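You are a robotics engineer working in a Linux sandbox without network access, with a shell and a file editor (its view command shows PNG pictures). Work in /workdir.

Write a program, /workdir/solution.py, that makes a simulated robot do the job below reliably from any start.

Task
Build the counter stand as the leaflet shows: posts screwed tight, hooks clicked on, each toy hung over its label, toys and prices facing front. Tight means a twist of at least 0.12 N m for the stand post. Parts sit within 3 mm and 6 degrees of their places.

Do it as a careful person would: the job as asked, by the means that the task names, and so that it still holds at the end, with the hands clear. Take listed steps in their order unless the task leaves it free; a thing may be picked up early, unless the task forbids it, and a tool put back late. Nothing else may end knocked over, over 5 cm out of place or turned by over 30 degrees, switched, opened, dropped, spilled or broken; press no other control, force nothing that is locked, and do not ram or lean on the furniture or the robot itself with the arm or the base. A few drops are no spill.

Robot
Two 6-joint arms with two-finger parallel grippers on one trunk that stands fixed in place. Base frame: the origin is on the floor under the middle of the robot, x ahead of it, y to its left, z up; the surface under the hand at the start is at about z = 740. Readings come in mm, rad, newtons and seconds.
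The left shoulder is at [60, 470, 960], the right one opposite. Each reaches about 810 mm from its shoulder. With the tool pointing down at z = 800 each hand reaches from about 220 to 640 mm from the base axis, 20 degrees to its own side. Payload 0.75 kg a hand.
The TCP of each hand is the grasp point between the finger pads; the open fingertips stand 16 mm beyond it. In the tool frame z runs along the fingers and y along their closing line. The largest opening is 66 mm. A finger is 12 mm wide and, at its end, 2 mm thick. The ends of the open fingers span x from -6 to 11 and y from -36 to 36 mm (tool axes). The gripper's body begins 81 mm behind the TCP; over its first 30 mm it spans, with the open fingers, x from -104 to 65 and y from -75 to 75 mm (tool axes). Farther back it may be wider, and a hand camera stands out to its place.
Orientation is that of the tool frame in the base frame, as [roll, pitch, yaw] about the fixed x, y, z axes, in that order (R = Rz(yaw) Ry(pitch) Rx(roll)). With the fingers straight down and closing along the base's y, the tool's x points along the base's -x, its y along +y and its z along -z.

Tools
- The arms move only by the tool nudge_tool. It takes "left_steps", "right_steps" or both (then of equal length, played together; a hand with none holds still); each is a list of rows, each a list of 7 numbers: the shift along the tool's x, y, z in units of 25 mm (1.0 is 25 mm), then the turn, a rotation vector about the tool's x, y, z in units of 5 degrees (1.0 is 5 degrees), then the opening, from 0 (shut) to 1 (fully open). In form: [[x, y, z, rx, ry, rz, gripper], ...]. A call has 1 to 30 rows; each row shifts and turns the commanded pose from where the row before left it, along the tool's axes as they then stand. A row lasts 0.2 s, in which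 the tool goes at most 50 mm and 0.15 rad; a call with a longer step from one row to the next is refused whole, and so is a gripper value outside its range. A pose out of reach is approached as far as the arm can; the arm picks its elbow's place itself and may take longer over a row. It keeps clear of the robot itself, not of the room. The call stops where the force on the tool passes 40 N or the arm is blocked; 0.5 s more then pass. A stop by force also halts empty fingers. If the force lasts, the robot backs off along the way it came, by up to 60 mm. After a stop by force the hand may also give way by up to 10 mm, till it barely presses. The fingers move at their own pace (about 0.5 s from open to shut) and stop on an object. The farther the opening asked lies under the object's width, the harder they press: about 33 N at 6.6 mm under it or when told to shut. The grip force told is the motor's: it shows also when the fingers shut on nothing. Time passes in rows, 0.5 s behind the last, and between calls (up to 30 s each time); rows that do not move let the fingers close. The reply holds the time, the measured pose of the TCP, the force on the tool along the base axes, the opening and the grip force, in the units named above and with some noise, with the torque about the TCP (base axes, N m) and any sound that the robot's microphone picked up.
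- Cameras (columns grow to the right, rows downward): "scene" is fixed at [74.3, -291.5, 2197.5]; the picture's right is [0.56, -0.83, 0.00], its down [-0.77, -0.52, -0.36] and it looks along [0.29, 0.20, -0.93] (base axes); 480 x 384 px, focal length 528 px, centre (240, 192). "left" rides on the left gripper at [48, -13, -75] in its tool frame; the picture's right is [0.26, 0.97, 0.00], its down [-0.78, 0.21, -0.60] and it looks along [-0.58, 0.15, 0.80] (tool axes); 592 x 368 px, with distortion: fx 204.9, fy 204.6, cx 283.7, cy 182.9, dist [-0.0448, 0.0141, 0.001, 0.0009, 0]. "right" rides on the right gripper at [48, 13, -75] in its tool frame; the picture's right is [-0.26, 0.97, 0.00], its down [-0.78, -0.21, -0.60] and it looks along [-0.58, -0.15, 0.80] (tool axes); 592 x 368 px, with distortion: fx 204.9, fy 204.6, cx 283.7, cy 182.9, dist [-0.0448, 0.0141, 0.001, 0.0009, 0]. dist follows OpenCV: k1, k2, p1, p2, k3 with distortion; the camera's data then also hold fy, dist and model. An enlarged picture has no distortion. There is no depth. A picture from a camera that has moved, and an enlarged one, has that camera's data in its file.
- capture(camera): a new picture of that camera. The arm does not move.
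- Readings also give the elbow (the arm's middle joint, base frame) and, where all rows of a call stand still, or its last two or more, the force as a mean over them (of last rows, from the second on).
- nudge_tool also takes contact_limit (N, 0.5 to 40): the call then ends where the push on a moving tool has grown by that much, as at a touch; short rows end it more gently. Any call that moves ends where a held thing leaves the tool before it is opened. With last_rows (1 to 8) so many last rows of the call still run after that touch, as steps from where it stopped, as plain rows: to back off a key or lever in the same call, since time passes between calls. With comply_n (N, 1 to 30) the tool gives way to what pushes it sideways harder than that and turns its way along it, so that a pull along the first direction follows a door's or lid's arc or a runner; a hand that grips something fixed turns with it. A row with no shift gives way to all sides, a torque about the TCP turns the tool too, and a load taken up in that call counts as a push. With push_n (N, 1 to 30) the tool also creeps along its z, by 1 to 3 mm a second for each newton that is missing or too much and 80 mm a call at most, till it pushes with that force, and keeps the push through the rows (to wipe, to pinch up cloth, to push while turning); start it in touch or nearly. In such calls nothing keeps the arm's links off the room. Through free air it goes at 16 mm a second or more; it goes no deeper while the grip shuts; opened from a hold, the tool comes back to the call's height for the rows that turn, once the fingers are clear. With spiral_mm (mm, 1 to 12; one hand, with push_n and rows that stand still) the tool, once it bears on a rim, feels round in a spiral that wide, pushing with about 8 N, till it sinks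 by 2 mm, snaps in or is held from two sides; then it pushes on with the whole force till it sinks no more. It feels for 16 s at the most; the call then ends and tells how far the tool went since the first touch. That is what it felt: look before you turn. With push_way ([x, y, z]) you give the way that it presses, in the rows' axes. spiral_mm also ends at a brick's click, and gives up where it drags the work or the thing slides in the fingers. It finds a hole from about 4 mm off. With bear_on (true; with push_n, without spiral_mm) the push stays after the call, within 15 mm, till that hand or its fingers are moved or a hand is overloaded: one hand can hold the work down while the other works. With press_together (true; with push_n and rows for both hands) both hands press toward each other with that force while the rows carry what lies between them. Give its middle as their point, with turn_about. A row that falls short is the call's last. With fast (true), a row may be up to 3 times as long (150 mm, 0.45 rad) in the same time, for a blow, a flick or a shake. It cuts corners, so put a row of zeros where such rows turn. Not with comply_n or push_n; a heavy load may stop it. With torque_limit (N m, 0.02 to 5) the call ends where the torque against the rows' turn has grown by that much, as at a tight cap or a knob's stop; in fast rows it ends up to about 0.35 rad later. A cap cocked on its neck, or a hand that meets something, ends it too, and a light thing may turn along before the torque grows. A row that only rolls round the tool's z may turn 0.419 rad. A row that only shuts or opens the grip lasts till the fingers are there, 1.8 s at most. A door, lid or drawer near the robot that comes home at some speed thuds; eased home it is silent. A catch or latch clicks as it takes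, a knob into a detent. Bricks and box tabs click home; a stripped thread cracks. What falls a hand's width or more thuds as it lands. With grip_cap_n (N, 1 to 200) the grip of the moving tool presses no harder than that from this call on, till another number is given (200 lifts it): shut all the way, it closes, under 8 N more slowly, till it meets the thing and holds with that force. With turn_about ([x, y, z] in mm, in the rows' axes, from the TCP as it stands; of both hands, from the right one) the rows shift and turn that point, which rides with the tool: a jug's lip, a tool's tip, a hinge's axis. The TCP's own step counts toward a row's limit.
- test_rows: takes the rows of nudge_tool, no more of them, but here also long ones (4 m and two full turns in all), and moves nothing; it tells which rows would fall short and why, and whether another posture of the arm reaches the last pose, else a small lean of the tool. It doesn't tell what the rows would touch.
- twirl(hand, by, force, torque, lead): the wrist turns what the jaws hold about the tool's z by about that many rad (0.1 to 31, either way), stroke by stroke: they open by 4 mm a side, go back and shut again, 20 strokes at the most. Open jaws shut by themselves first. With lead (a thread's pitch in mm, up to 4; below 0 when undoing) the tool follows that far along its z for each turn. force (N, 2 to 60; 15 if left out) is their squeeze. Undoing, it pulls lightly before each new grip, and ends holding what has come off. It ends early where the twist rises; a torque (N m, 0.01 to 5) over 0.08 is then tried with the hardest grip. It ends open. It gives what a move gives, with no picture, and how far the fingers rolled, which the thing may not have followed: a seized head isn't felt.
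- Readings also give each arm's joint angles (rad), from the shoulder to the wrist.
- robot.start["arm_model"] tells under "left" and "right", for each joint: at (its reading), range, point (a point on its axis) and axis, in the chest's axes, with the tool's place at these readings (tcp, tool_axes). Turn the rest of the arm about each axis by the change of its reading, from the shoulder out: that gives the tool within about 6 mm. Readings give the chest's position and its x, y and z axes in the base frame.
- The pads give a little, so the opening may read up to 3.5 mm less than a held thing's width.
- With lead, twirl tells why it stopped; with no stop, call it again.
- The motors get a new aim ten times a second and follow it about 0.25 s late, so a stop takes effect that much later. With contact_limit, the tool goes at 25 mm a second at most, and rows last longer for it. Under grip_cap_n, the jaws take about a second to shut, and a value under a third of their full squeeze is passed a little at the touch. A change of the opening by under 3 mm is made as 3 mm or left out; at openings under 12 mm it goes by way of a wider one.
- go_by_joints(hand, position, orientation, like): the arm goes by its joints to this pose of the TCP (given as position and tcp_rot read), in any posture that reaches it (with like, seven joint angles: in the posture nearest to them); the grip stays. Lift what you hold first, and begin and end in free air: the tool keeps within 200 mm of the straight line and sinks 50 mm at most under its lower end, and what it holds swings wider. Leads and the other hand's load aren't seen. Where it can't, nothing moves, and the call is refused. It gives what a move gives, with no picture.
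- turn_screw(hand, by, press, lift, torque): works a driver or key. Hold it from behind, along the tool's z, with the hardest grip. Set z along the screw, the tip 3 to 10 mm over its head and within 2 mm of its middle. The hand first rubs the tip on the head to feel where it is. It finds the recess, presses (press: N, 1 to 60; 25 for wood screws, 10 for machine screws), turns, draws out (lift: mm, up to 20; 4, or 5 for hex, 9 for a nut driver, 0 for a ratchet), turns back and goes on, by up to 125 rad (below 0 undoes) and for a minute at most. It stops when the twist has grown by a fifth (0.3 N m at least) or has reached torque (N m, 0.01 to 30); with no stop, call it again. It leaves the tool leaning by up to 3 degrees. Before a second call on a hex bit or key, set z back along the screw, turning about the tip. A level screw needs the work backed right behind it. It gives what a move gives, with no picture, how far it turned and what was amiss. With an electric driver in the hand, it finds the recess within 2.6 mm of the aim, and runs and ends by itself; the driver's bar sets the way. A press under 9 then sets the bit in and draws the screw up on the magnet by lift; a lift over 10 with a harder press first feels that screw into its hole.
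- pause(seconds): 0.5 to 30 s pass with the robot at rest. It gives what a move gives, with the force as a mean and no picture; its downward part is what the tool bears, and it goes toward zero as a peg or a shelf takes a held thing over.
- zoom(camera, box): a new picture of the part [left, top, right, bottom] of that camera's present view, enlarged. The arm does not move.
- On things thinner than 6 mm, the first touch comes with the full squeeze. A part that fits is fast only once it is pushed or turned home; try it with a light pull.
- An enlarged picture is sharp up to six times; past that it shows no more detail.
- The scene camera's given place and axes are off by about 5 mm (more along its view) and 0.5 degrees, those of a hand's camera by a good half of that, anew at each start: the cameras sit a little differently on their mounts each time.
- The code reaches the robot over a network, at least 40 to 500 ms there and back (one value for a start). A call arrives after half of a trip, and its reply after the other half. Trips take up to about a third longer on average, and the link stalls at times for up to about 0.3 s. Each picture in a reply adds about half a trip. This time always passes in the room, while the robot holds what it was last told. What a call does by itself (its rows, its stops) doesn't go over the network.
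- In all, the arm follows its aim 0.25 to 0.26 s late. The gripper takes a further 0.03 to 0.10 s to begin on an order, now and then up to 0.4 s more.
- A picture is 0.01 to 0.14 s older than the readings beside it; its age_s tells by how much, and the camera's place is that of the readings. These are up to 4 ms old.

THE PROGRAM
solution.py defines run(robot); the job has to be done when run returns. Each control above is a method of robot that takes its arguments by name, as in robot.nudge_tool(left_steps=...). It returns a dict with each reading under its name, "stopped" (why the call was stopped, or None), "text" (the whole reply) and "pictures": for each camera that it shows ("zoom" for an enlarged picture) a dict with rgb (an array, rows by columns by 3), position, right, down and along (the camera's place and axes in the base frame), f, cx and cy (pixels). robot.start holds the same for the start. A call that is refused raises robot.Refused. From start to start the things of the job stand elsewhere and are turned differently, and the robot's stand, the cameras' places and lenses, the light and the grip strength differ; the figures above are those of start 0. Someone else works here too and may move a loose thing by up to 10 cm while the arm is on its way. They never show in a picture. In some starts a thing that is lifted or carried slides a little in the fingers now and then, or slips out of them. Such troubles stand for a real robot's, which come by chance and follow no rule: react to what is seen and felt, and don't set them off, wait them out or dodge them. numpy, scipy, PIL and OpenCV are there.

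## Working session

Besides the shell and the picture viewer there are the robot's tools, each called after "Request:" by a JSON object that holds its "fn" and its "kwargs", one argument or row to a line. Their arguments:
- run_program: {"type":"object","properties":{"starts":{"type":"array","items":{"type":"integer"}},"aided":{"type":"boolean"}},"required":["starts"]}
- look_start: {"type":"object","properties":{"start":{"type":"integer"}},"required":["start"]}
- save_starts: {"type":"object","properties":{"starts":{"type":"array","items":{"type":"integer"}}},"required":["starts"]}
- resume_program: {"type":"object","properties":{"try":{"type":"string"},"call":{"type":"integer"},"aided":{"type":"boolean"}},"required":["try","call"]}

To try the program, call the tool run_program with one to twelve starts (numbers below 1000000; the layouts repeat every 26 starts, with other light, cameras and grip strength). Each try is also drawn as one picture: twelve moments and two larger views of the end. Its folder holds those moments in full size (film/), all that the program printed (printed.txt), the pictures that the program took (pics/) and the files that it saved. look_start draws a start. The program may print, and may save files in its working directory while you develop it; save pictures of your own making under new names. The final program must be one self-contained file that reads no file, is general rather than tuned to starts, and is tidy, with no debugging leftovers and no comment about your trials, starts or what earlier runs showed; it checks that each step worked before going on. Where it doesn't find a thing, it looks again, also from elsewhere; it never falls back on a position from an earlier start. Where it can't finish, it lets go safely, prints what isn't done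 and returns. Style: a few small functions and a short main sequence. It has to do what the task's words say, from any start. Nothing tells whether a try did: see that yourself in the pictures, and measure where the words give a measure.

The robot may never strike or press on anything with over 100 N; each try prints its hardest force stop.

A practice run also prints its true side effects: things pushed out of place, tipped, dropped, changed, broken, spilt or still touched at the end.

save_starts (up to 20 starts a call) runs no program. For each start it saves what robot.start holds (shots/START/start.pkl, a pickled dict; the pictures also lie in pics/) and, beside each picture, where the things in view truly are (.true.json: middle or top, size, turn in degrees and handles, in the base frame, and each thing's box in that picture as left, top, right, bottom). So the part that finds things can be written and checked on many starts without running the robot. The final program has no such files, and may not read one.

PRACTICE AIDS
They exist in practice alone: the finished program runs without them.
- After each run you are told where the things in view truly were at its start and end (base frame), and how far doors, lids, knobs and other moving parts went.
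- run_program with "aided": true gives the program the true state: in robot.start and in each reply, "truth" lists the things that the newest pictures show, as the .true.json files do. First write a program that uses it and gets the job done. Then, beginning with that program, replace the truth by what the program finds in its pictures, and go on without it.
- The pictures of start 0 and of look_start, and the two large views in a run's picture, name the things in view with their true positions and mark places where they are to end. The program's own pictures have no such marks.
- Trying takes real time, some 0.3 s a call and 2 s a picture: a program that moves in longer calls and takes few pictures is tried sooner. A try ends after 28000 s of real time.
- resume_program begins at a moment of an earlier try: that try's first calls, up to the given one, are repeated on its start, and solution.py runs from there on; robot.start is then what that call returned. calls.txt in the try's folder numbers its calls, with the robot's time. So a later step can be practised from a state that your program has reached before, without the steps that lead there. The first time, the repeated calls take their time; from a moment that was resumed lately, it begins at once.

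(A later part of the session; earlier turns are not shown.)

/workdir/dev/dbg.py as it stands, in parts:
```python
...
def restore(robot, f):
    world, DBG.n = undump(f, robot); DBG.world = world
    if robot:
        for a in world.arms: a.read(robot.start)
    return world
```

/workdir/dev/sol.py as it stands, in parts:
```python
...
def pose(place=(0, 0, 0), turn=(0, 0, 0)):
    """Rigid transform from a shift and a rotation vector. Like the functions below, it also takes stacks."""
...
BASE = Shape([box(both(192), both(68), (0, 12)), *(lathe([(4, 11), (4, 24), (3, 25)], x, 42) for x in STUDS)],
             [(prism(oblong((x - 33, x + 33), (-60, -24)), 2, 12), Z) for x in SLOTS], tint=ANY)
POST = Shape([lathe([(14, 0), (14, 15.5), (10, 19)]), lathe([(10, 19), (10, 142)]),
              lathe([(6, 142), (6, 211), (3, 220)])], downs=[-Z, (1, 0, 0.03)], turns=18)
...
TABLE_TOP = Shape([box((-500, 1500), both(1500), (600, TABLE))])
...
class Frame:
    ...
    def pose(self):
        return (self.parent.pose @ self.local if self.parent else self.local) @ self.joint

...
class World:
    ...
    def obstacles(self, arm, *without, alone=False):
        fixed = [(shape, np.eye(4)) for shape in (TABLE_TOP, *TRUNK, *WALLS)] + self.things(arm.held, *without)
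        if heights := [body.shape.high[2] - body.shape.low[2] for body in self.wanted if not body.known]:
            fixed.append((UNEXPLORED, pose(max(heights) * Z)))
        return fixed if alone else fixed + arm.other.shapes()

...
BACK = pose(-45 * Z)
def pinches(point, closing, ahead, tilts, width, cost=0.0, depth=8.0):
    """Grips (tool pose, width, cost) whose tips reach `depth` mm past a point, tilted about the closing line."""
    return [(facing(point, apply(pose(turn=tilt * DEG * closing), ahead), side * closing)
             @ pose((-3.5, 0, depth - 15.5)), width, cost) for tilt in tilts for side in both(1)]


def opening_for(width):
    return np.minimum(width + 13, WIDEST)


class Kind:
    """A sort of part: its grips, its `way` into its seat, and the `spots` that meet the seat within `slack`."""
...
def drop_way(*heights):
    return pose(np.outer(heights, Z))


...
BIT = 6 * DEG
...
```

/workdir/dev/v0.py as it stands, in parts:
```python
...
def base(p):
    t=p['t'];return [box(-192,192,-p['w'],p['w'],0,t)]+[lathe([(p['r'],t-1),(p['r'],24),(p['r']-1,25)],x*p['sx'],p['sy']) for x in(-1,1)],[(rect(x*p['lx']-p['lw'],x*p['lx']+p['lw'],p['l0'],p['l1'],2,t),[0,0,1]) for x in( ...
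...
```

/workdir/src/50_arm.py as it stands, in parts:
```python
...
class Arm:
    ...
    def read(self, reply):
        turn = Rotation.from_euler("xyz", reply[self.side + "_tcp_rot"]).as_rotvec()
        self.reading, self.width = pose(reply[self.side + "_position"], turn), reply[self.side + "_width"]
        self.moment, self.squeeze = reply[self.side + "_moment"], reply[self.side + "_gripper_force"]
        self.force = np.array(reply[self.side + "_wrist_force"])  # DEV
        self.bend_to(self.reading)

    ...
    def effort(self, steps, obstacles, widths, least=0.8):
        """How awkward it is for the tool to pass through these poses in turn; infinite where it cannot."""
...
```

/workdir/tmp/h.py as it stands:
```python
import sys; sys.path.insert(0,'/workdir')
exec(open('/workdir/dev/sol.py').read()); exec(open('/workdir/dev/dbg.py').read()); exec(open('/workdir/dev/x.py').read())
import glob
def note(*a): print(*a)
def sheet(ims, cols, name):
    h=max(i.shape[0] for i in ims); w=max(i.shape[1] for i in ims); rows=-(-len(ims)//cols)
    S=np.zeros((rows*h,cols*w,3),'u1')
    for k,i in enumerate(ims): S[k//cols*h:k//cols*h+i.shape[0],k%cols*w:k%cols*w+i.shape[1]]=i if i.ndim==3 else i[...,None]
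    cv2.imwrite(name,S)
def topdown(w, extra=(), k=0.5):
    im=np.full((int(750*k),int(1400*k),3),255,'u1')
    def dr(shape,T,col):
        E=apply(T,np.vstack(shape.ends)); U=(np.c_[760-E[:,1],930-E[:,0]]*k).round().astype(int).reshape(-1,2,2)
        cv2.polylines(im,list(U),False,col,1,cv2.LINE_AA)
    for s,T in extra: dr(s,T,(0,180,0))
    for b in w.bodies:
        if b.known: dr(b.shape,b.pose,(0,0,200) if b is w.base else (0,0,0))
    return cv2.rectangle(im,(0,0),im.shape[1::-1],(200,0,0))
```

View /workdir/tmp/m.png

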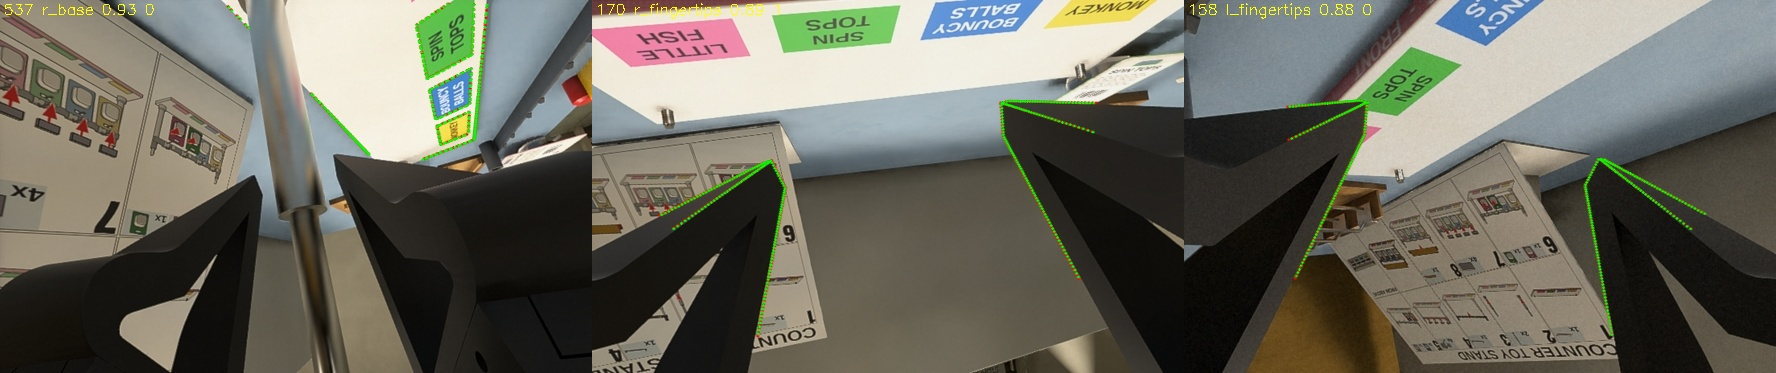

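```bash
cd /workdir && cat > tmp/t8.py <<'E'
exec(open('/workdir/tmp/h.py').read())
def pg():
    yield from pinches(13 * Z, Y, X, (18,24,30, 36, 42,46), 28, 4, 6)
POSTS=Kind(POST,pg(),drop_way(17,1),[(0,0,0)],8)
print([(round(np.degrees(np.arcsin(-g[2,2]))),bool(g[2,0]>0)) for g in POSTS.grips[0]])
for f in ['runs/033_start5/state_504.pkl']+sorted(glob.glob('runs/030_*/state_seen.pkl')):
    w=restore(None,f); w.wanted=set(); out=[]
    for p in w.parts[:2]:
        o=[]
        for arm in w.arms:
            orbit = p.seat @ pose(turn=-np.arange(61)[:, None, None] * BIT * Z) @ POSTS.grips[0]
            tools=w.base.pose@orbit
            for obs in (w.obstacles(arm,*w.parts[:2],alone=True),[(BASE,w.base.pose),(TABLE_TOP,np.eye(4))]):
                fine = arm.effort([tools[:-1], tools[1:], tools[1:] @ BACK], obs, opening_for(28), 3) < np.inf
                if fine.any(): o.append(arm.side[0]+str(fine.sum(0)))
        out.append(' '.join(o))
    print(f[5:16],out)
E
python tmp/t8.py
```

```text
[(18, True), (18, False), (24, True), (24, False), (30, True), (30, False), (36, True), (36, False), (42, True), (46, True)]
033_start5/ ['l[ 0  0  0  0  0  4  0 15  4 14] l[ 0  0  0  0  0 11  0 25 19 23]', 'r[0 0 0 0 0 1 0 4 0 2] r[ 0  0  0  0  0  9  0 20 15 18]']
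030_start0/ ['l[ 0  0  0  0  0  0  0 13  0 14] l[ 0  0  0  0  0  8  0 20 13 20]', 'r[0 0 0 0 0 0 0 0 0 2] r[0 0 0 0 0 2 0 3 3 2]']
030_start1/ ['l[ 0  0  0  0  0 11  0 25 21 24]', 'r[0 0 0 0 0 0 0 4 2 5] r[ 0  0  0  0  0  6  0 14 11 13]']
030_start10 ['l[0 0 0 0 0 0 0 9 0 8] l[ 0  0  0  0  0 12  0 25 21 26]', 'r[0 0 0 0 0 0 0 2 0 2] r[ 0  0  0  0  0 10  0 20 15 18]']
030_start11 ['l[ 0  0  0  0  0  5  0 24  0 10] l[ 0  0  0  0  0 13  0 30 22 35]', 'l[0 0 0 0 0 0 0 5 0 3] l[0 0 0 0 0 0 0 5 0 5] r[0 0 0 0 0 1 0 7 0 0] r[ 0  0  0  0  0 10  0 21 17 18]']
030_start12 ['l[ 0  0  0  0  0  1  0 10  5  6] l[ 0  0  0  0  0 25  0 34 39 41] r[0 0 0 0 0 0 0 3 3 3] r[0 0 0 0 0 1 0 6 7 8]', '']
030_start2/ ['l[ 0  0  0  0  0  0  0  8  2 12] l[ 0  0  0  0  0  9  0 23 15 20]', 'r[ 0  0  0  0  0  0  0 13  3  7] r[ 0  0  0  0  0 12  0 25 24 24]']
030_start25 ['l[ 0  0  0  0  0  3  0 19  6 17] l[ 0  0  0  0  0 14  0 30 22 33]', 'r[0 0 0 0 0 0 0 3 0 4] r[ 0  0  0  0  0  9  0 21 15 18]']
030_start3/ ['l[ 0  0  0  0  0  7  0 22  5 32] l[ 0  0  0  0  0 14  0 33 23 38]', 'l[0 0 0 0 0 0 0 9 0 6] l[ 0  0  0  0  0  0  0  9  2 11] r[0 0 0 0 0 1 0 5 0 0] r[ 0  0  0  0  0  9  0 20 16 16]']
030_start4/ ['l[ 0  0  0  0  0  0  0 13  6 20] l[ 0  0  0  0  0  9  0 21 14 20]', 'r[ 0  0  0  0  0  1  0 16  5 15] r[ 0  0  0  0  0 12  0 28 25 32]']
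030_start6/ ['l[ 0  0  0  0  0  7  0 16  0 11] l[ 0  0  0  0  0 11  0 25 19 24]', 'r[0 0 0 0 0 0 0 4 0 2] r[ 0  0  0  0  0  9  0 20 15 18]']
030_start7/ ['l[ 0  0  0  0  0  0  0 15  5 12] l[ 0  0  0  0  0 13  0 30 22 34]', 'r[ 0  0  0  0  0  1  0 12  0  0] r[ 0  0  0  0  0 11  0 22 20 22]']
030_start8/ ['l[ 0  0  0  0  0  2  0 19  4 11] l[ 0  0  0  0  0  8  0 19 13 17]', 'r[0 0 0 0 0 0 0 2 0 1] r[ 0  0  0  0  0  9  0 21 16 17]']
```

```bash
cd /workdir && ./lg 033_start0 'INSTALL|MISHAP|TOW|STEP|PICK|HANDOVER|PULL|PUSH|SITS|GRIP|out of reach' 150 900 | grep -v 'gets at the header' | sed 's/ (the readings.*//' | head -150
```

```text
970 INSTALL bar 2 0
970 PICK bar 1 0 0 46 9.6 6.6 53
977 GRIP bar 3.5 3.5 33.5
978 HANDOVER bar 6.6 [17 17 17 17 18 18 19 18 20 20 20 20.] [-3.5 -19.25 11] [0 1 0.]
991 GRIP bar 22.0 21.7 32.6
1023 STEP ([[-0.8, -1.0, 70.6], [-0.8, -0.8, 70.4]], [1.0, 0.0, 0.0]) [-4.7 3.3 1.7]
1025 MISHAP the bar jams [21.7, 66.1]
1029 INSTALL bar 2 1
1053 STEP ([[0.5, -2.3, 63.3], [0.4, 0.2, 71.0]], [0.2, -1.3, 0.4]) [-4.7 4 -0.4]
1055 MISHAP the bar jams [21.7, 66.1]
1060 INSTALL bar 2 2
1082 STEP ([[-0.4, -2.0, 61.4], [-0.4, -0.8, 65.4]], [-0.6, -0.7, 0.2]) [-5.3 3.4 -0.6]
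1085 STEP ([[0.2, -2.6, 28.8], [0.2, -1.4, 28.9]], [0.5, -0.0, 0.2]) [-2.7 1 -2.8]
1088 STEP ([[0.2, -1.9, 0.2], [0.2, -2.6, 0.9]], [0.1, -0.1, -0.1]) [-2.7 1.9 -1.7]
1091 SITS bar ([[0.9, -2.1, 0.2], [0.9, -2.4, -0.8]], [-0.1, 0.2, -0.0])
1091 TOW [25, 27, 29, 29] -1.3 [573.16 127.64] -100
1109 MISHAP stopped in row 1 (right hand): the force on the tool passed its limit at 44 N
1111 TOW [25, 29, 27, 27] -1.3 [571.7 127.46] -100
1114 MISHAP stopped in row 10 (right hand): the force on the tool passed its limit at 43 N
1139 TOW [4, 0] -2.0 [531.13 155.81] -116
1187 TOW [2, 30] -1.9 [542.14 153.72] -119
1231 INSTALL hook 3 0
1231 PICK hook 1 0 0 155 9.8 7.2 30
1249 GRIP hook 2.7 1.4 33.5
1250 HANDOVER hook 7.2 [18 18 18 18 18 20 19 20 20 26 26 26.] [-7.04 -29.62 17.7] [0.72 0.34 -0.6]
1261 GRIP hook 3.0 2.4 32.7
1288 STEP ([[-1.7, 0.1, 1.4]], [0.7, 2.4, 0.4]) [0.4 -0.3 -1.6]
1292 SITS hook ([[-0.0, 0.4, 1.5]], [0.8, 1.7, 0.0])
1302 PUSH 17 [3 -0.9 13] True
1303 INSTALL hook 4 0
1303 PICK hook 1 0 0 69 10.1 8.8 47
1312 GRIP hook 3.0 2.4 32.9
1313 HANDOVER hook 8.8 [20 20 20 28 28 27 27 27 28 27 28 28.] [6.56 -62.2 13.56] [-0.91 0.34 -0.24]
1325 GRIP hook 3.0 2.4 32.7
1348 STEP ([[-0.1, -0.6, 1.4]], [0.2, 0.9, -0.4]) [0.1 -0.2 1]
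1352 SITS hook ([[-2.6, 0.6, 1.3]], [1.1, 4.5, 0.1])
1360 PUSH 17 [6.6 -2.8 14.4] True
1361 INSTALL hook 5 0
1361 PICK hook 1 0 0 158 12.4 6.3 1
1372 GRIP hook 2.7 1.4 33.2
1373 HANDOVER hook 6.3 [18 19 18 24 24 24 24 24 24 24 24 24.] [-3.88 -29.62 20.12] [0.4 0.34 -0.85]
1386 GRIP hook 3.0 2.4 32.9
1410 STEP ([[0.8, 0.2, 2.1]], [0.7, -2.0, -0.8]) [-0.3 1.3 -0.1]
1414 SITS hook ([[1.3, 0.8, 1.1]], [1.3, -2.9, 0.1])
1424 PUSH 17 [6.1 -4.2 14] True
1425 INSTALL hook 6 0
1425 PICK hook 1 0 0 168 8.6 5.6 6
1437 GRIP hook 24.0 23.1 32.9
1437 PULL [inf inf inf inf 0.61 -1.4 -30.01 inf inf inf -42.23 inf inf inf inf inf]
1439 HANDOVER hook 5.6 [17 17 17 17 17 18 18 18 18 17 18 18.] [3.7 -32.78 19.74] [-0.32 0.64 -0.69]
1453 GRIP hook 3.0 2.4 32.9
1475 STEP ([[0.6, 0.7, 6.6]], [3.3, 0.5, -1.8]) [-1 3.3 -1]
1479 SITS hook ([[-1.9, 1.3, 1.2]], [1.5, 0.8, -0.4])
1487 PUSH 17 [6.7 -6.4 14.7] True
1488 INSTALL toy card 9 0
1488 PICK toy card 0 6 0 59 12.8 9.2 13
1501 GRIP toy card 1.6 0.3 32.7
1502 HANDOVER toy card 9.2 [20 20 20 20 20 20 20 20 20 21 20 20.] [-34.5 0 43.5] [1 0 -0.]
1514 GRIP toy card 1.6 0.3 32.6
1516 HANDOVER toy card 5.2 [16 16 17 24 24 24 24 24 24 24 24 24.] [24.82 0 56.12] [-0.26 0 -0.97]
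1531 GRIP toy card 1.6 0.3 33.3
1555 STEP ([[-0.3, -39.0, 8.4]], [0.1, -0.1, -0.3]) [1.2 -0.7 -0.7]
1558 STEP ([[0.7, -23.7, 3.4]], [0.0, -0.2, -0.4]) [2.6 -2.5 0.6]
1561 STEP ([[0.2, -0.6, 1.6]], [-0.1, -0.1, -0.1]) [-0.4 0.3 -1.4]
1565 SITS toy card ([[0.7, -0.4, 0.1]], [2.1, 1.9, -0.5])
1565 INSTALL toy card 7 0
1565 PICK toy card 0 3 0 38 3.7 1.4 70
1577 GRIP toy card 1.6 3.8 33.1
1597 STEP ([[4.2, -38.8, 8.4]], [0.2, 0.4, 0.4]) [-1.2 0.4 -1.6]
1600 STEP ([[0.6, -26.7, 4.4]], [-0.6, -0.9, 0.2]) [-3.1 3.3 -1.4]
1603 STEP ([[0.5, -1.4, 0.7]], [0.5, 0.8, -0.2]) [-4.4 3.1 -2.6]
1607 SITS toy card ([[1.3, -1.5, 0.3]], [1.0, 2.0, -0.3])
1607 INSTALL toy card 8 0
1607 PICK toy card 0 3 0 50 14.3 10.2 12
1619 GRIP toy card 1.6 0.3 31.9
1620 HANDOVER toy card 10.2 [21 21 21 21 21 21 21 21 21 21 21 21.] [-29.34 0 -60.05] [0.26 0 0.97]
1635 GRIP toy card 1.6 0.0 32.9
1637 MISHAP the fingers missed the toy card [0.3, 15.0]
1640 INSTALL toy card 8 1
1640 HANDOVER toy card 10.2 [21 22 22 21 21 21 21 21 21 21 21 21.] [34.95 0 -58.9] [-0.71 0 0.71]
1658 GRIP toy card 1.6 0.0 33.8
1660 MISHAP the fingers missed the toy card [0.3, 15.0]
1663 INSTALL toy card 8 2
1663 HANDOVER toy card 10.2 [21 21 21 21 21 21 21 21 21 21 21 21.] [-36.1 0 -58.24] [0.26 0 0.97]
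1680 GRIP toy card 1.6 0.0 33.2
1682 MISHAP the fingers missed the toy card [0.3, 15.0]
1687 INSTALL toy card 8 3
1687 HANDOVER toy card 10.2 [21 21 21 21 21 21 21 21 21 21 21 21.] [-34.95 0 -58.9] [0.71 0 0.71]
1701 GRIP toy card 1.6 0.0 32.7
1703 MISHAP the fingers missed the toy card [0.3, 15.0]
1712 INSTALL toy card 10 0
1712 PICK toy card 0 6 0 4 5.4 1.4 72
1723 GRIP toy card 1.6 6.6 33.1
1730 HANDOVER toy card 7.5 [18 19 20 20 20 20 20 20 20 20 21 22.] [35.12 0 45.82] [-0.97 0 -0.26]
1742 GRIP toy card 1.6 0.3 32.4
1761 STEP ([[-0.5, -38.9, 8.4]], [-0.2, -0.3, 0.3]) [1 0.1 -1.2]
1764 STEP ([[0.6, -24.7, 2.4]], [-0.2, -0.2, 0.4]) [-0.1 -0.5 -1.3]
1767 STEP ([[0.3, 1.5, 2.8]], [-0.2, 0.0, 0.2]) [-0.8 0.6 -1.1]
1771 SITS toy card ([[1.1, 1.4, 0.2]], [0.7, 1.4, -0.1])
1771 INSTALL toy card 8 4
1952 MISHAP the toy card is nowhere to be seen [66.1, 65.5]
1955 INSTALL toy card 8 5
2129 MISHAP the toy card is nowhere to be seen [66.1, 65.5]
2131 INSTALL toy card 8 6
2360 MISHAP the toy card is nowhere to be seen [66.1, 65.5]
2362 INSTALL price holder 11 0
2362 PICK price holder 1 0 0 8 9.2 7.1 28
2371 GRIP price holder 11 10.1 33.0
2372 HANDOVER price holder 7.1 [17 27 27 27 28 28 inf inf inf inf inf inf] [20.61 0 22.28] [-0.87 0 -0.5]
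2383 GRIP price holder 11 10.1 33.3
2407 STEP ([[-2.0, -0.0, -0.1]], [-0.1, -0.0, -0.1]) [0.1 -0.4 0.5]
2411 SITS price holder ([[-0.6, -0.6, -0.1]], [1.2, -0.3, -0.3])
2411 INSTALL price holder 12 0
2411 PICK price holder 1 0 0 8 9.7 7.8 13
2421 GRIP price holder 11 10.1 33.0
2422 HANDOVER price holder 7.8 [18 27 27 28 28 28 inf inf inf inf inf inf] [20.61 0 22.28] [-0.87 0 -0.5]
2434 GRIP price holder 11 10.1 33.3
2456 TEXT ['left hand out of reach, approached as far as the arm can: row 2 (row 2: the arm would meet the other arm; short by 4.0 mm and 0.0 rad)', '
2456 MISHAP the left arm fell short [10.1, 65.5]
2457 TEXT ['right hand out of reach, approached as far as the arm can: row 1 (row 1: the arm would meet the other arm; short by 10.0 mm and 0.017 rad)
2457 INSTALL price holder 12 1
2459 TEXT ['right hand out of reach, approached as far as the arm can: row 1 (row 1: the arm would meet the other arm; short by 9.0 mm and 0.017 rad)'
2459 MISHAP the right arm fell short [10.1, 65.5]
2459 INSTALL price holder 12 2
2460 TEXT ['right hand out of reach, approached as far as the arm can: row 1 (row 1: the arm would meet the other arm; short by 8.0 mm and 0.017 rad)'
2460 MISHAP the right arm fell short [10.1, 65.5]
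2460 INSTALL price holder 12 3
2461 TEXT ['right hand out of reach, approached as far as the arm can: row 1 (row 1: the arm would meet the other arm; short by 7.0 mm and 0.017 rad)'
2461 MISHAP the right arm fell short [10.1, 65.5]
2462 TEXT ['right hand out of reach, approached as far as the arm can: row 1 (row 1: the arm would meet the other arm; short by 8.0 mm and 0.017 rad)'
2462 MISHAP the right arm fell short [10.1, 65.5]
2462 INSTALL price holder 12 4
2463 TEXT ['right hand out of reach, approached as far as the arm can: row 1 (row 1: the arm would meet the other arm; short by 8.0 mm and 0.017 rad)'
2463 MISHAP the right arm fell short [10.1, 65.5]
2463 INSTALL price holder 12 5
2464 TEXT ['right hand out of reach, approached as far as the arm can: row 1 (row 1: the arm would meet the other arm; short by 7.0 mm and 0.017 rad)'
2464 MISHAP the right arm fell short [10.1, 65.5]
2464 INSTALL price holder 12 6
2465 TEXT ['right hand out of reach, approached as far as the arm can: row 1 (row 1: the arm would meet the other arm; short by 7.0 mm and 0.017 rad)'
2465 MISHAP the right arm fell short [10.1, 65.5]
2466 TEXT ['right hand out of reach, approached as far as the arm can: row 1 (row 1: the arm would meet the other arm; short by 8.0 mm and 0.017 rad)'
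2466 MISHAP the right arm fell short [10.1, 65.5]
2466 INSTALL price holder 13 0
2466 PICK price holder 1 0 0 32 9.2 8.1 28
2481 GRIP price holder 11 10.1 33.3
2482 HANDOVER price holder 8.1 [19 20 25 25 29 30 29 29 30 29 29 29.] [0 -12.5 11.5] [0 1 -0.]
2495 GRIP price holder 52 51.1 33.0
2516 STEP ([[0.5, 0.4, 8.1]], [1.4, -0.1, 0.3]) [-3.8 2.7 4.4]
2518 MISHAP the price holder jams [51.1, 65.8]
2523 INSTALL price holder 13 1
```

```bash
cd /workdir && ./lg 033_start0 . 135 1091 1116 | sed 's/ dq \[[^]]*\]//'; echo; ./lg 033_start17 'TOW|MISHAP st' 135 | uniq -f1 | head -20
```

```text
1091 fit l_post ok 0.89 sur 0.7 inno [-1.4 0.8 0 -0.1 0 -0.1] at [642.8 290.3 863.1]
1091 fit l_post FAIL
1091 fit l_bar ok 0.73 sur 0.5 inno [1.1 0.1 -0.9 -0.3 0.3 0.1] at [610.6 120.2 918.8]
1091 SITS bar ([[0.9, -2.1, 0.2], [0.9, -2.4, -0.8]], [-0.1, 0.2, -0.0])
1091 TOW [25, 27, 29, 29] -1.3 [573.16 127.64] -100
1093 move l 3 10.3s tcp [40 250.4 1129.3] miss [-0.6 0.3 9.1] F [-0.2 1 1.1] w 35.7
1095 move r 2 5.3s tcp [568.9 -58.3 852.1] miss [-0.4 4.3 6.2] F [-2.5 -2.5 -0.2] w 37.1
1096 move r 2 1.7s tcp [567.6 -60.3 848.8] miss [-1.3 2.8 2.2] F [-2.6 -1.3 -1] w 37.1
1097 fit r_base ok 0.91 sur 2.6 inno [0.2 -1.9 0 -0.3 0.2 0.1] at [571.5 127.5 752.6]
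1098 move r 4 2.1s tcp [582.1 -47.5 844] miss [4.3 7.1 20.8] F [-4.9 -3.5 8] w 37.1
1099 move r 4 1.8s tcp [583.5 -48 844.1] miss [5.7 6.5 20.9] F [-1.4 -0.4 9.8] w 37.1
1100 move r 4 1.8s tcp [583.7 -47.9 844.1] miss [5.8 6.6 20.9] F [3.7 2.7 11.7] w 37.1
1101 move r 4 1.8s tcp [583.9 -48.6 844.1] miss [6 5.9 20.8] F [3.8 3.8 12.7] w 37.1
1102 move r 4 1.8s tcp [583.7 -49 844] miss [5.9 5.5 20.7] F [1.6 3.2 14] w 37.1
1103 fit r_base ok 0.95 sur 2.3 inno [0 0.1 -0.7 -0.3 0 0.1] at [571.7 127.5 752.6]
1104 move r 5 2.4s tcp [599.4 -47.8 845.3] miss [14.5 0.9 37.7] F [-5.7 -7.7 22.1] w 37.1
1105 move r 6 2.5s tcp [599.3 -47.4 845.2] miss [14.4 1.3 37.6] F [-5.9 -6.1 24.1] w 37.1
1106 move r 6 2.2s tcp [599.3 -46.8 845.5] miss [14.5 1.9 37.8] F [-10.4 -9.9 27.7] w 37.1
1107 move r 6 2.2s tcp [599.1 -47.1 845.3] miss [14.3 1.6 37.7] F [-10.1 -11.5 30.2] w 37.1
1108 move r 6 2.1s tcp [599.5 -47.2 845.2] miss [14.7 1.5 37.6] F [-4.3 -7.3 31.7] w 37.1
1109 TEXT ['stops so far: 1, the hardest at 44 N', 'stopped in row 1 (right hand): the force on the tool passed its limit at 44 N (the 
1109 MISHAP stopped in row 1 (right hand): the force on the tool passed its limit at 44 N (the readings are from after the stop); the c
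1110 TEXT ['stops so far: 1, the hardest at 44 N']
1111 TEXT ['stops so far: 1, the hardest at 44 N', 'stopped in row 9 (right hand): the held thing left the tool; the commanded pose is 
1111 TOW [25, 29, 27, 27] -1.3 [571.7 127.46] -100
1112 TEXT ['stops so far: 1, the hardest at 44 N']
1113 TEXT ['stops so far: 1, the hardest at 44 N']
1114 TEXT ['stops so far: 2, the hardest at 44 N', 'stopped in row 10 (right hand): the force on the tool passed its limit at 43 N (the
1114 MISHAP stopped in row 10 (right hand): the force on the tool passed its limit at 43 N (the readings are from after the stop); the 
1115 TEXT ['stops so far: 2, the hardest at 44 N']
1116 TEXT ['stops so far: 2, the hardest at 44 N']
1116 move r 2 5.2s tcp [36.5 -254.8 1092.8] miss [-3.5 -4.6 -26.8] F [-0.5 -0.2 0.6] w 37.1

161 TOW [2, 6] -0.7 [539.32 126.03] 90
554 TOW [6, 6] -2.1 [521.78 141.72] 84
571 MISHAP stopped in row 2 (right hand): the force on the tool passed its limit at 42 N (the readings are from after the stop); the co
573 TOW [10, 14, 14, 14] -2.0 [519.8 143.89] 84
576 MISHAP stopped in row 18 (right hand): the force on the tool passed its limit at 44 N (the readings are from after the stop); the c
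601 TOW [30, 26, 26] inf [444.1 125.42] 64
604 TOW [22, 22, 24] inf [443.37 125.17] 64
605 TOW [22, 22, 24] inf [443.33 125.07] 64
606 TOW [22, 22, 22] inf [443.36 125.17] 64
607 TOW [22, 22, 22] inf [443.35 125.07] 64
608 TOW [22, 22, 24] inf [443.36 125.16] 64
609 TOW [22, 22, 24] inf [443.33 125.05] 64
610 TOW [22, 22, 20] inf [443.33 125.1] 64
611 TOW [22, 22, 22] inf [443.36 125.15] 64
612 TOW [22, 22, 22] inf [443.34 125.01] 64
613 TOW [22, 22, 24] inf [443.36 125.14] 64
614 TOW [22, 22, 20] inf [443.36 125.05] 64
615 TOW [22, 22, 20] inf [443.35 125.09] 64
616 TOW [22, 22, 22] inf [443.34 125.08] 64
617 TOW [22, 22, 20] inf [443.36 125.13] 64
```

```bash
cd /workdir && wc -l src/* && cat src/00_head* src/10_geometry* src/20_shapes*
```

```text
   32 src/00_head.py
   62 src/10_geometry.py
  152 src/20_shapes.py
   94 src/30_belief.py
  184 src/40_vision.py
   53 src/45_print.py
  338 src/50_arm.py
  113 src/60_world.py
  215 src/65_survey.py
  139 src/70_kinds.py
  237 src/80_handling.py
  153 src/85_fastening.py
  116 src/90_main.py
 1888 total
"""Builds the counter toy stand of the leaflet with two soft arms.

All places (the arms' links, the cameras, the parts) are frames of one Kalman filter, which is fed by fitting the
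parts' known outlines to enlarged pictures. Each part is found, picked, handed over if need be, set into its place
and looked at again. Lengths are in mm and angles in rad; a part's front is its -y and its top its +z.
"""
import contextlib
import functools
import itertools
from dataclasses import dataclass

import cv2
import numpy as np
from numpy.lib.stride_tricks import sliding_window_view
from numpy.linalg import inv, norm
from scipy.optimize import linear_sum_assignment
from scipy.sparse.csgraph import dijkstra
from scipy.spatial import ConvexHull
from scipy.spatial.transform import Rotation

DEG = np.pi / 180
X, Y, Z = np.eye(3)
TABLE = 740.0
RANDOM = np.random.default_rng(0)


class Mishap(Exception):
    """A step did not go as it should."""


class NoWay(Mishap):
    """A move cannot be planned, so nothing has moved."""
# ------------------------------------------------------------------------------------------------------- geometry

def unit(vector):
    vector = np.asarray(vector, float)
    return vector / (norm(vector, axis=-1, keepdims=True) + 1e-12)


def pose(place=(0, 0, 0), turn=(0, 0, 0)):
    """Rigid transform from a shift and a rotation vector. Like the functions below, it also takes stacks."""
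    place, turn = np.broadcast_arrays(place, turn)
    result = np.zeros(place.shape[:-1] + (4, 4))
    result[..., :3, :3] = Rotation.from_rotvec(1.0 * turn.reshape(-1, 3)).as_matrix().reshape(place.shape + (3,))
    result[..., :3, 3], result[..., 3, 3] = place, 1
    return result


def facing(place, z, y):
    """The pose at `place` that has the given z axis, and its y axis as near to `y` as can be."""
    z, x = unit(z), unit(np.cross(y, z))
    top = np.stack(np.broadcast_arrays(x, np.cross(z, x), z, place), -1)
    return np.concatenate([top, 0 * top[..., :1, :] + [0, 0, 0, 1]], -2)


def screw(motion):
    """The pose that a twist (three shifts, three turns) leads to."""
    half = pose(turn=motion[..., 3:] / 2)
    return half @ pose(motion[..., :3], motion[..., 3:] / 2)


def turn_of(transform):
    return Rotation.from_matrix(transform[..., :3, :3]).as_rotvec()


def twist_of(transform):
    turn = turn_of(transform)
    return np.concatenate([Rotation.from_rotvec(-turn / 2).apply(transform[..., :3, 3]), turn], -1)


def apply(transform, points):
    moved = np.atleast_2d(points) @ transform[..., :3, :3].swapaxes(-1, -2) + transform[..., None, :3, 3]
    return moved[..., 0, :] if np.ndim(points) == 1 else moved


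def adjoint(transform):
    """The matrix that takes twists from the transform's inner axes to its outer ones."""
    x, y, z = transform[:3, 3]
    result = np.zeros((6, 6))
    result[:3, :3] = result[3:, 3:] = transform[:3, :3]
    result[:3, 3:] = np.array([[0, -z, y], [z, 0, -x], [-y, x, 0]]) @ transform[:3, :3]
    return result


def line(start, end, step):
    """Poses along the straight line from one pose to another, both included, about `step` mm apart."""
    shift, turn = end[:3, 3] - start[:3, 3], turn_of(inv(start) @ end)
    part = np.linspace(0, 1, 2 + int(max(norm(shift), 330 * norm(turn)) / step))[:, None]
    return pose(part * shift) @ start @ pose(turn=part * turn)


def scatter(shift, turn):
    """Covariance of a twist, from standard deviations in mm and in degrees."""
    return np.diag(np.r_[np.ones(3) * shift, np.ones(3) * turn * DEG] ** 2)
# --------------------------------------------------------------------------------------------------------- shapes

PALE, WARM, ANY = (0.09, 0.58), (0.55, 9), (0.15, 9)


class Shape:
    """Convex solids with printed outlines (`marks`) on them. `clear` solids are in the way but don't show.

    `downs` are those of its directions that may point down while it rests on the table, and `tint` is the range
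    in which its colour differs from the table's. In so many `turns` about its z it looks the same.
    """

    def __init__(self, solids, marks=(), clear=(), downs=(-Z,), tint=PALE, turns=1):
        hulls = [ConvexHull(corners) for corners in [*solids, *clear]]
        edges = [(hull.points[np.delete(corners, k)], hull.equations[[face, other], :3], number < len(solids))
                 for number, hull in enumerate(hulls) for face, corners in enumerate(hull.simplices)
                 for k, other in enumerate(hull.neighbors[face])
                 if other > face and hull.equations[face, :3] @ hull.equations[other, :3] < 0.9995]
        edges += [(corners[[k - 1, k]], [normal, normal / 2], True)
                  for corners, normal in marks for k in range(len(corners))]
        self.ends, self.normals, self.shows = (np.array(column) for column in zip(*edges))
        self.sharp = (self.normals[:, 0] * self.normals[:, 1]).sum(1) < 0.8
        planes = [np.unique(hull.equations.round(4), axis=0) for hull in hulls]
        self.planes, self.opaque = np.vstack(planes), len(solids)
        self.first = np.cumsum([0] + [len(some) for some in planes[:-1]])
        self.low, self.high = self.ends.min((0, 1)), self.ends.max((0, 1))
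        self.middle, self.radius = (self.low + self.high) / 2, norm(self.high - self.low) / 2
        self.turns = pose(turn=np.arange(turns)[:, None] * 2 * np.pi / turns * Z)
        self.tint, self.rests = tint, inv(facing(self.middle, -np.array(downs), [0.001, 1, 0.001]))
        self.rests[:, 2, 3] -= apply(self.rests, np.vstack(self.ends))[..., 2].min(1)

    def distance(self, points):
        """Lower bound of each point's distance from the shape, negative inside."""
        return np.maximum.reduceat(self.planes[:, :3] @ points.T + self.planes[:, 3:], self.first).min(0)

    def hides(self, points, eye, grown):
        """Which points the shape, grown by so many mm, hides from the eye."""
        slope = (eye - points) @ self.planes[:, :3].T + 1e-9
        cut = (grown - points @ self.planes[:, :3].T - self.planes[:, 3]) / slope
        enters = np.maximum.reduceat(np.where(slope < 0, cut, 0), self.first, 1).clip(0)
        leaves = np.minimum.reduceat(np.where(slope > 0, cut, 1), self.first, 1).clip(None, 1)
        return (enters < leaves)[:, :self.opaque].any(1)

    def outline(self, eye, count):
        """Points spread evenly over the edges that the eye sees, and the edges' directions there."""
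        faces = np.einsum("ijk,ik->ij", self.normals, eye - self.ends[:, 0]) > 0
        start, end = self.ends[self.shows & faces.any(1) & (self.sharp | ~faces.all(1))].swapaxes(0, 1)
        length = norm(unit(start - eye) - unit(end - eye), axis=1) + 1e-9
        total = np.cumsum(length)
        along = (np.arange(count) + 0.5) / count * total[-1]
        edge = np.searchsorted(total, along)
        points = start[edge] + (end - start)[edge] * ((total[edge] - along) / length[edge])[:, None]
        seen = ~self.hides(points, eye, -0.12)
        return points[seen], unit(end - start)[edge[seen]]

    def mismatch(self, one, other):
        """The angle between two poses, leaving out turns that make no difference."""
        return norm(turn_of(inv(one @ self.turns) @ other), axis=1).min()

    def balls(self, step):
        """Small balls (x, y, z, radius) that stand for the shape when it is carried past other things."""
        edges = [np.linspace(start, end, 2 + int(2 * norm(end - start) / step)) for start, end in self.ends]
        grid = box(*(np.linspace(low, high, 3 + 2 * int((high - low) / step / 5))
                     for low, high in zip(self.low, self.high)))
        points = np.vstack([*edges, grid[self.distance(grid) < 0]])
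        kept = np.unique((points / step).round(), axis=0, return_index=True)[1]
        return np.c_[points[kept], np.full(len(kept), step / 3)]


def box(xs, ys, zs):
    return np.array(list(itertools.product(xs, ys, zs)), float)


def both(value):
    return -value, value


def lathe(profile, x=0.0, y=0.0, sides=20):
    angles = np.arange(sides) * 2 * np.pi / sides
    return np.array([(x + r * np.cos(angle), y + r * np.sin(angle), z) for r, z in profile for angle in angles])


def prism(outline, axis, *levels):
    return np.vstack([np.insert(np.array(outline, float), axis, level, 1) for level in levels])


def rod(start, end, radius):
    way = np.subtract(end, start)
    return apply(facing(start, way, X), lathe([(radius, 0), (radius, norm(way))], sides=12))


def oblong(us, vs, radius=0.0):
    """Outline of a rectangle, with rounded corners if a radius is given."""
    centres = box(np.subtract(us, both(radius)), np.subtract(vs, both(radius)), [0])[[3, 1, 0, 2], :2]
    return [centre + radius * np.array([np.cos(angle), np.sin(angle)]) for k, centre in enumerate(centres)
            for angle in (k + np.linspace(0, 1, 4 if radius else 1)) * np.pi / 2]


SLOTS = (-127.5, -42.5, 42.5, 127.5)
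STUDS = both(172.0)
BASE = Shape([box(both(192), both(68), (0, 12)), *(lathe([(4, 11), (4, 24), (3, 25)], x, 42) for x in STUDS)],
             [(prism(oblong((x - 33, x + 33), (-60, -24)), 2, 12), Z) for x in SLOTS], tint=ANY)
POST = Shape([lathe([(14, 0), (14, 15.5), (10, 19)]), lathe([(10, 19), (10, 142)]),
              lathe([(6, 142), (6, 211), (3, 220)])], downs=[-Z, (1, 0, 0.03)], turns=18)
BAR = Shape([box(both(180), (-13.5, -10), (0, 22)), *(lathe([(10, 0), (10, 50)], x) for x in STUDS),
             *(prism([(x + s * 13.5, 22), (x + s * 16, 25), (x + s * 18, 25), (x + s * 19, 22)], 1, -13.5, -10)
               for x in SLOTS for s in both(1))],
            [*((lathe([(6.3, z)], x), way) for x in STUDS for z, way in ((0, -Z), (50, Z))),
             *((prism(oblong((x - 10.5, x + 10.5), (2, 18)), 1, -13.5), -Y) for x in SLOTS)], downs=[-Z, -Y, Y])
HEADER = Shape([box(both(162), both(2), (0, 60)), *(lathe([(10, 0), (10, 29), (7, 32)], x) for x in STUDS)],
               downs=[-Z, (0, 1, 0.1)], tint=WARM, turns=2)
HOOK = Shape([prism([(-5.3, 3), (-2.3, 3), (-2.3, -17), (-4.7, -20), (-5.3, -20)], 0, -12, 12),
              prism([(5.3, 3), (2.3, 3), (2.3, -12), (4.7, -15), (5.3, -15)], 0, -12, 12),
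              box(both(12), both(5.3), (0, 3)),
              rod((0, -5.3, -15.7), (0, -67.3, -15.7), 1.5), rod((0, -67.3, -15.7), (0, -76.3, -10.7), 1.5),
              rod((0, -4.3, -0.8), (0, -14.3, 11.8), 1.5), rod((0, -14.3, 11.8), (0, -80, 11.8), 1.5),
              prism([(-8, 9), (8, 9), (8, 24), (6, 28), (-6, 28), (-8, 24)], 1, -82.7, -80)],
             downs=[(0, -0.04, -1), (-1, -0.05, 0), (1, -0.05, 0), (0, 0.22, 1)])
CARD = Shape([prism(oblong(both(36), both(56), 5), 1, -0.8, 0.8)],
             [(prism(oblong(both(13), (38, 47), 3.4), 1, 0.8 * side), side * Y) for side in both(1)],
             [prism(oblong(both(23), (-42, 16), 9), 1, -21.2, -0.8)], [-Y, Y, -Z], ANY)
PRICE = Shape([box(both(26), both(5.5), (0, 26))], downs=[-Z, Y])
POST_RACK = Shape([box(both(65), both(30), (0, 14)), *(lathe([(4, 13), (4, 26)], x) for x in both(38))],
                  tint=WARM, turns=2)
HOOK_RACK = Shape([box(both(92), both(37), (0, 8)), box(both(92), (20.3, 23.8), (7, 41.5))], tint=WARM)
CARD_RACK = Shape([box(both(86), both(49), (0, 10)),
                   *(box(both(86), (y + 1.3 * side, y + 7 * side), (9, 20)) for y in both(32) for side in both(1))],
                  tint=WARM, turns=2)
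RACKS = POST_RACK, HOOK_RACK, CARD_RACK
STOWED = {(POST_RACK, POST): pose(box(both(38), [0], [14])),
          (HOOK_RACK, HOOK): pose(box((-69, -23, 23, 69), [22], [41.5]), 3 * DEG * X)}
EASEL = pose(2 * Z, -31 * DEG * X)
LEAFLET = Shape([prism([(0, 2), (200, 2), (155, 260)], 0, -211, 211)],
                [(apply(EASEL, prism(oblong((x, x + 80.8), zs), 1, 0)), -EASEL[:3, 1])
                 for x in (-202, -40.4, 121.2) for zs in ((7, 138), (138, 269))], tint=ANY)

FINGER_SECTIONS = [(15, (-1, 8.5), (-0.5, 1.4)), (-28, (-16, 18), (3, 19.3)), (-47, (-33, 25), (3.6, 23)),
                   (-80, (-25, 17), (4, 23))]
FINGERS = [Shape([np.vstack([box(xs, side * np.array(ys), [z]) for z, xs, ys in pair])
                  for pair in itertools.pairwise(FINGER_SECTIONS)]) for side in both(1)]
FINGERTIPS = Shape([np.vstack([box(xs, side * (33 + np.array(ys)), [z]) for z, xs, ys in FINGER_SECTIONS[:2]])
                    for side in both(1)])
KNUCKLES = Shape([box((-33, 25), (36 * side, 56 * side), (-80, -28)) for side in both(1)])
PALM = Shape([box((-32, 22), both(75), (-105, -78)), box((20, 65), both(27), (-115, -71)),
              box((-104, -30), both(25), (-135, -92)), box((-40, 22), both(27), (-215, -100))])
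FOREARM = Shape([box(both(25), both(32), (-320, 15))])
UPPER_ARM = Shape([box(both(25), both(35), (-20, 320)), box((0, 85), both(35), (275, 325))])
TRUNK = [Shape([box((-500, 183), both(620), (760, 836))]), Shape([box((-245, -165), both(45), (830, 1700))]),
         *(Shape([box((-60, 140), (y - 85, y + 85), (830, 990))]) for y in both(470))]
UNEXPLORED = Shape([], clear=[box((180, 1000), both(900), (600, TABLE))])
TABLE_TOP = Shape([box((-500, 1500), both(1500), (600, TABLE))])
WALLS = [Shape([box((915, 1500), both(1500), (600, 1800))]), Shape([box((100, 1500), (-1500, -630), (600, 1800))])]
```

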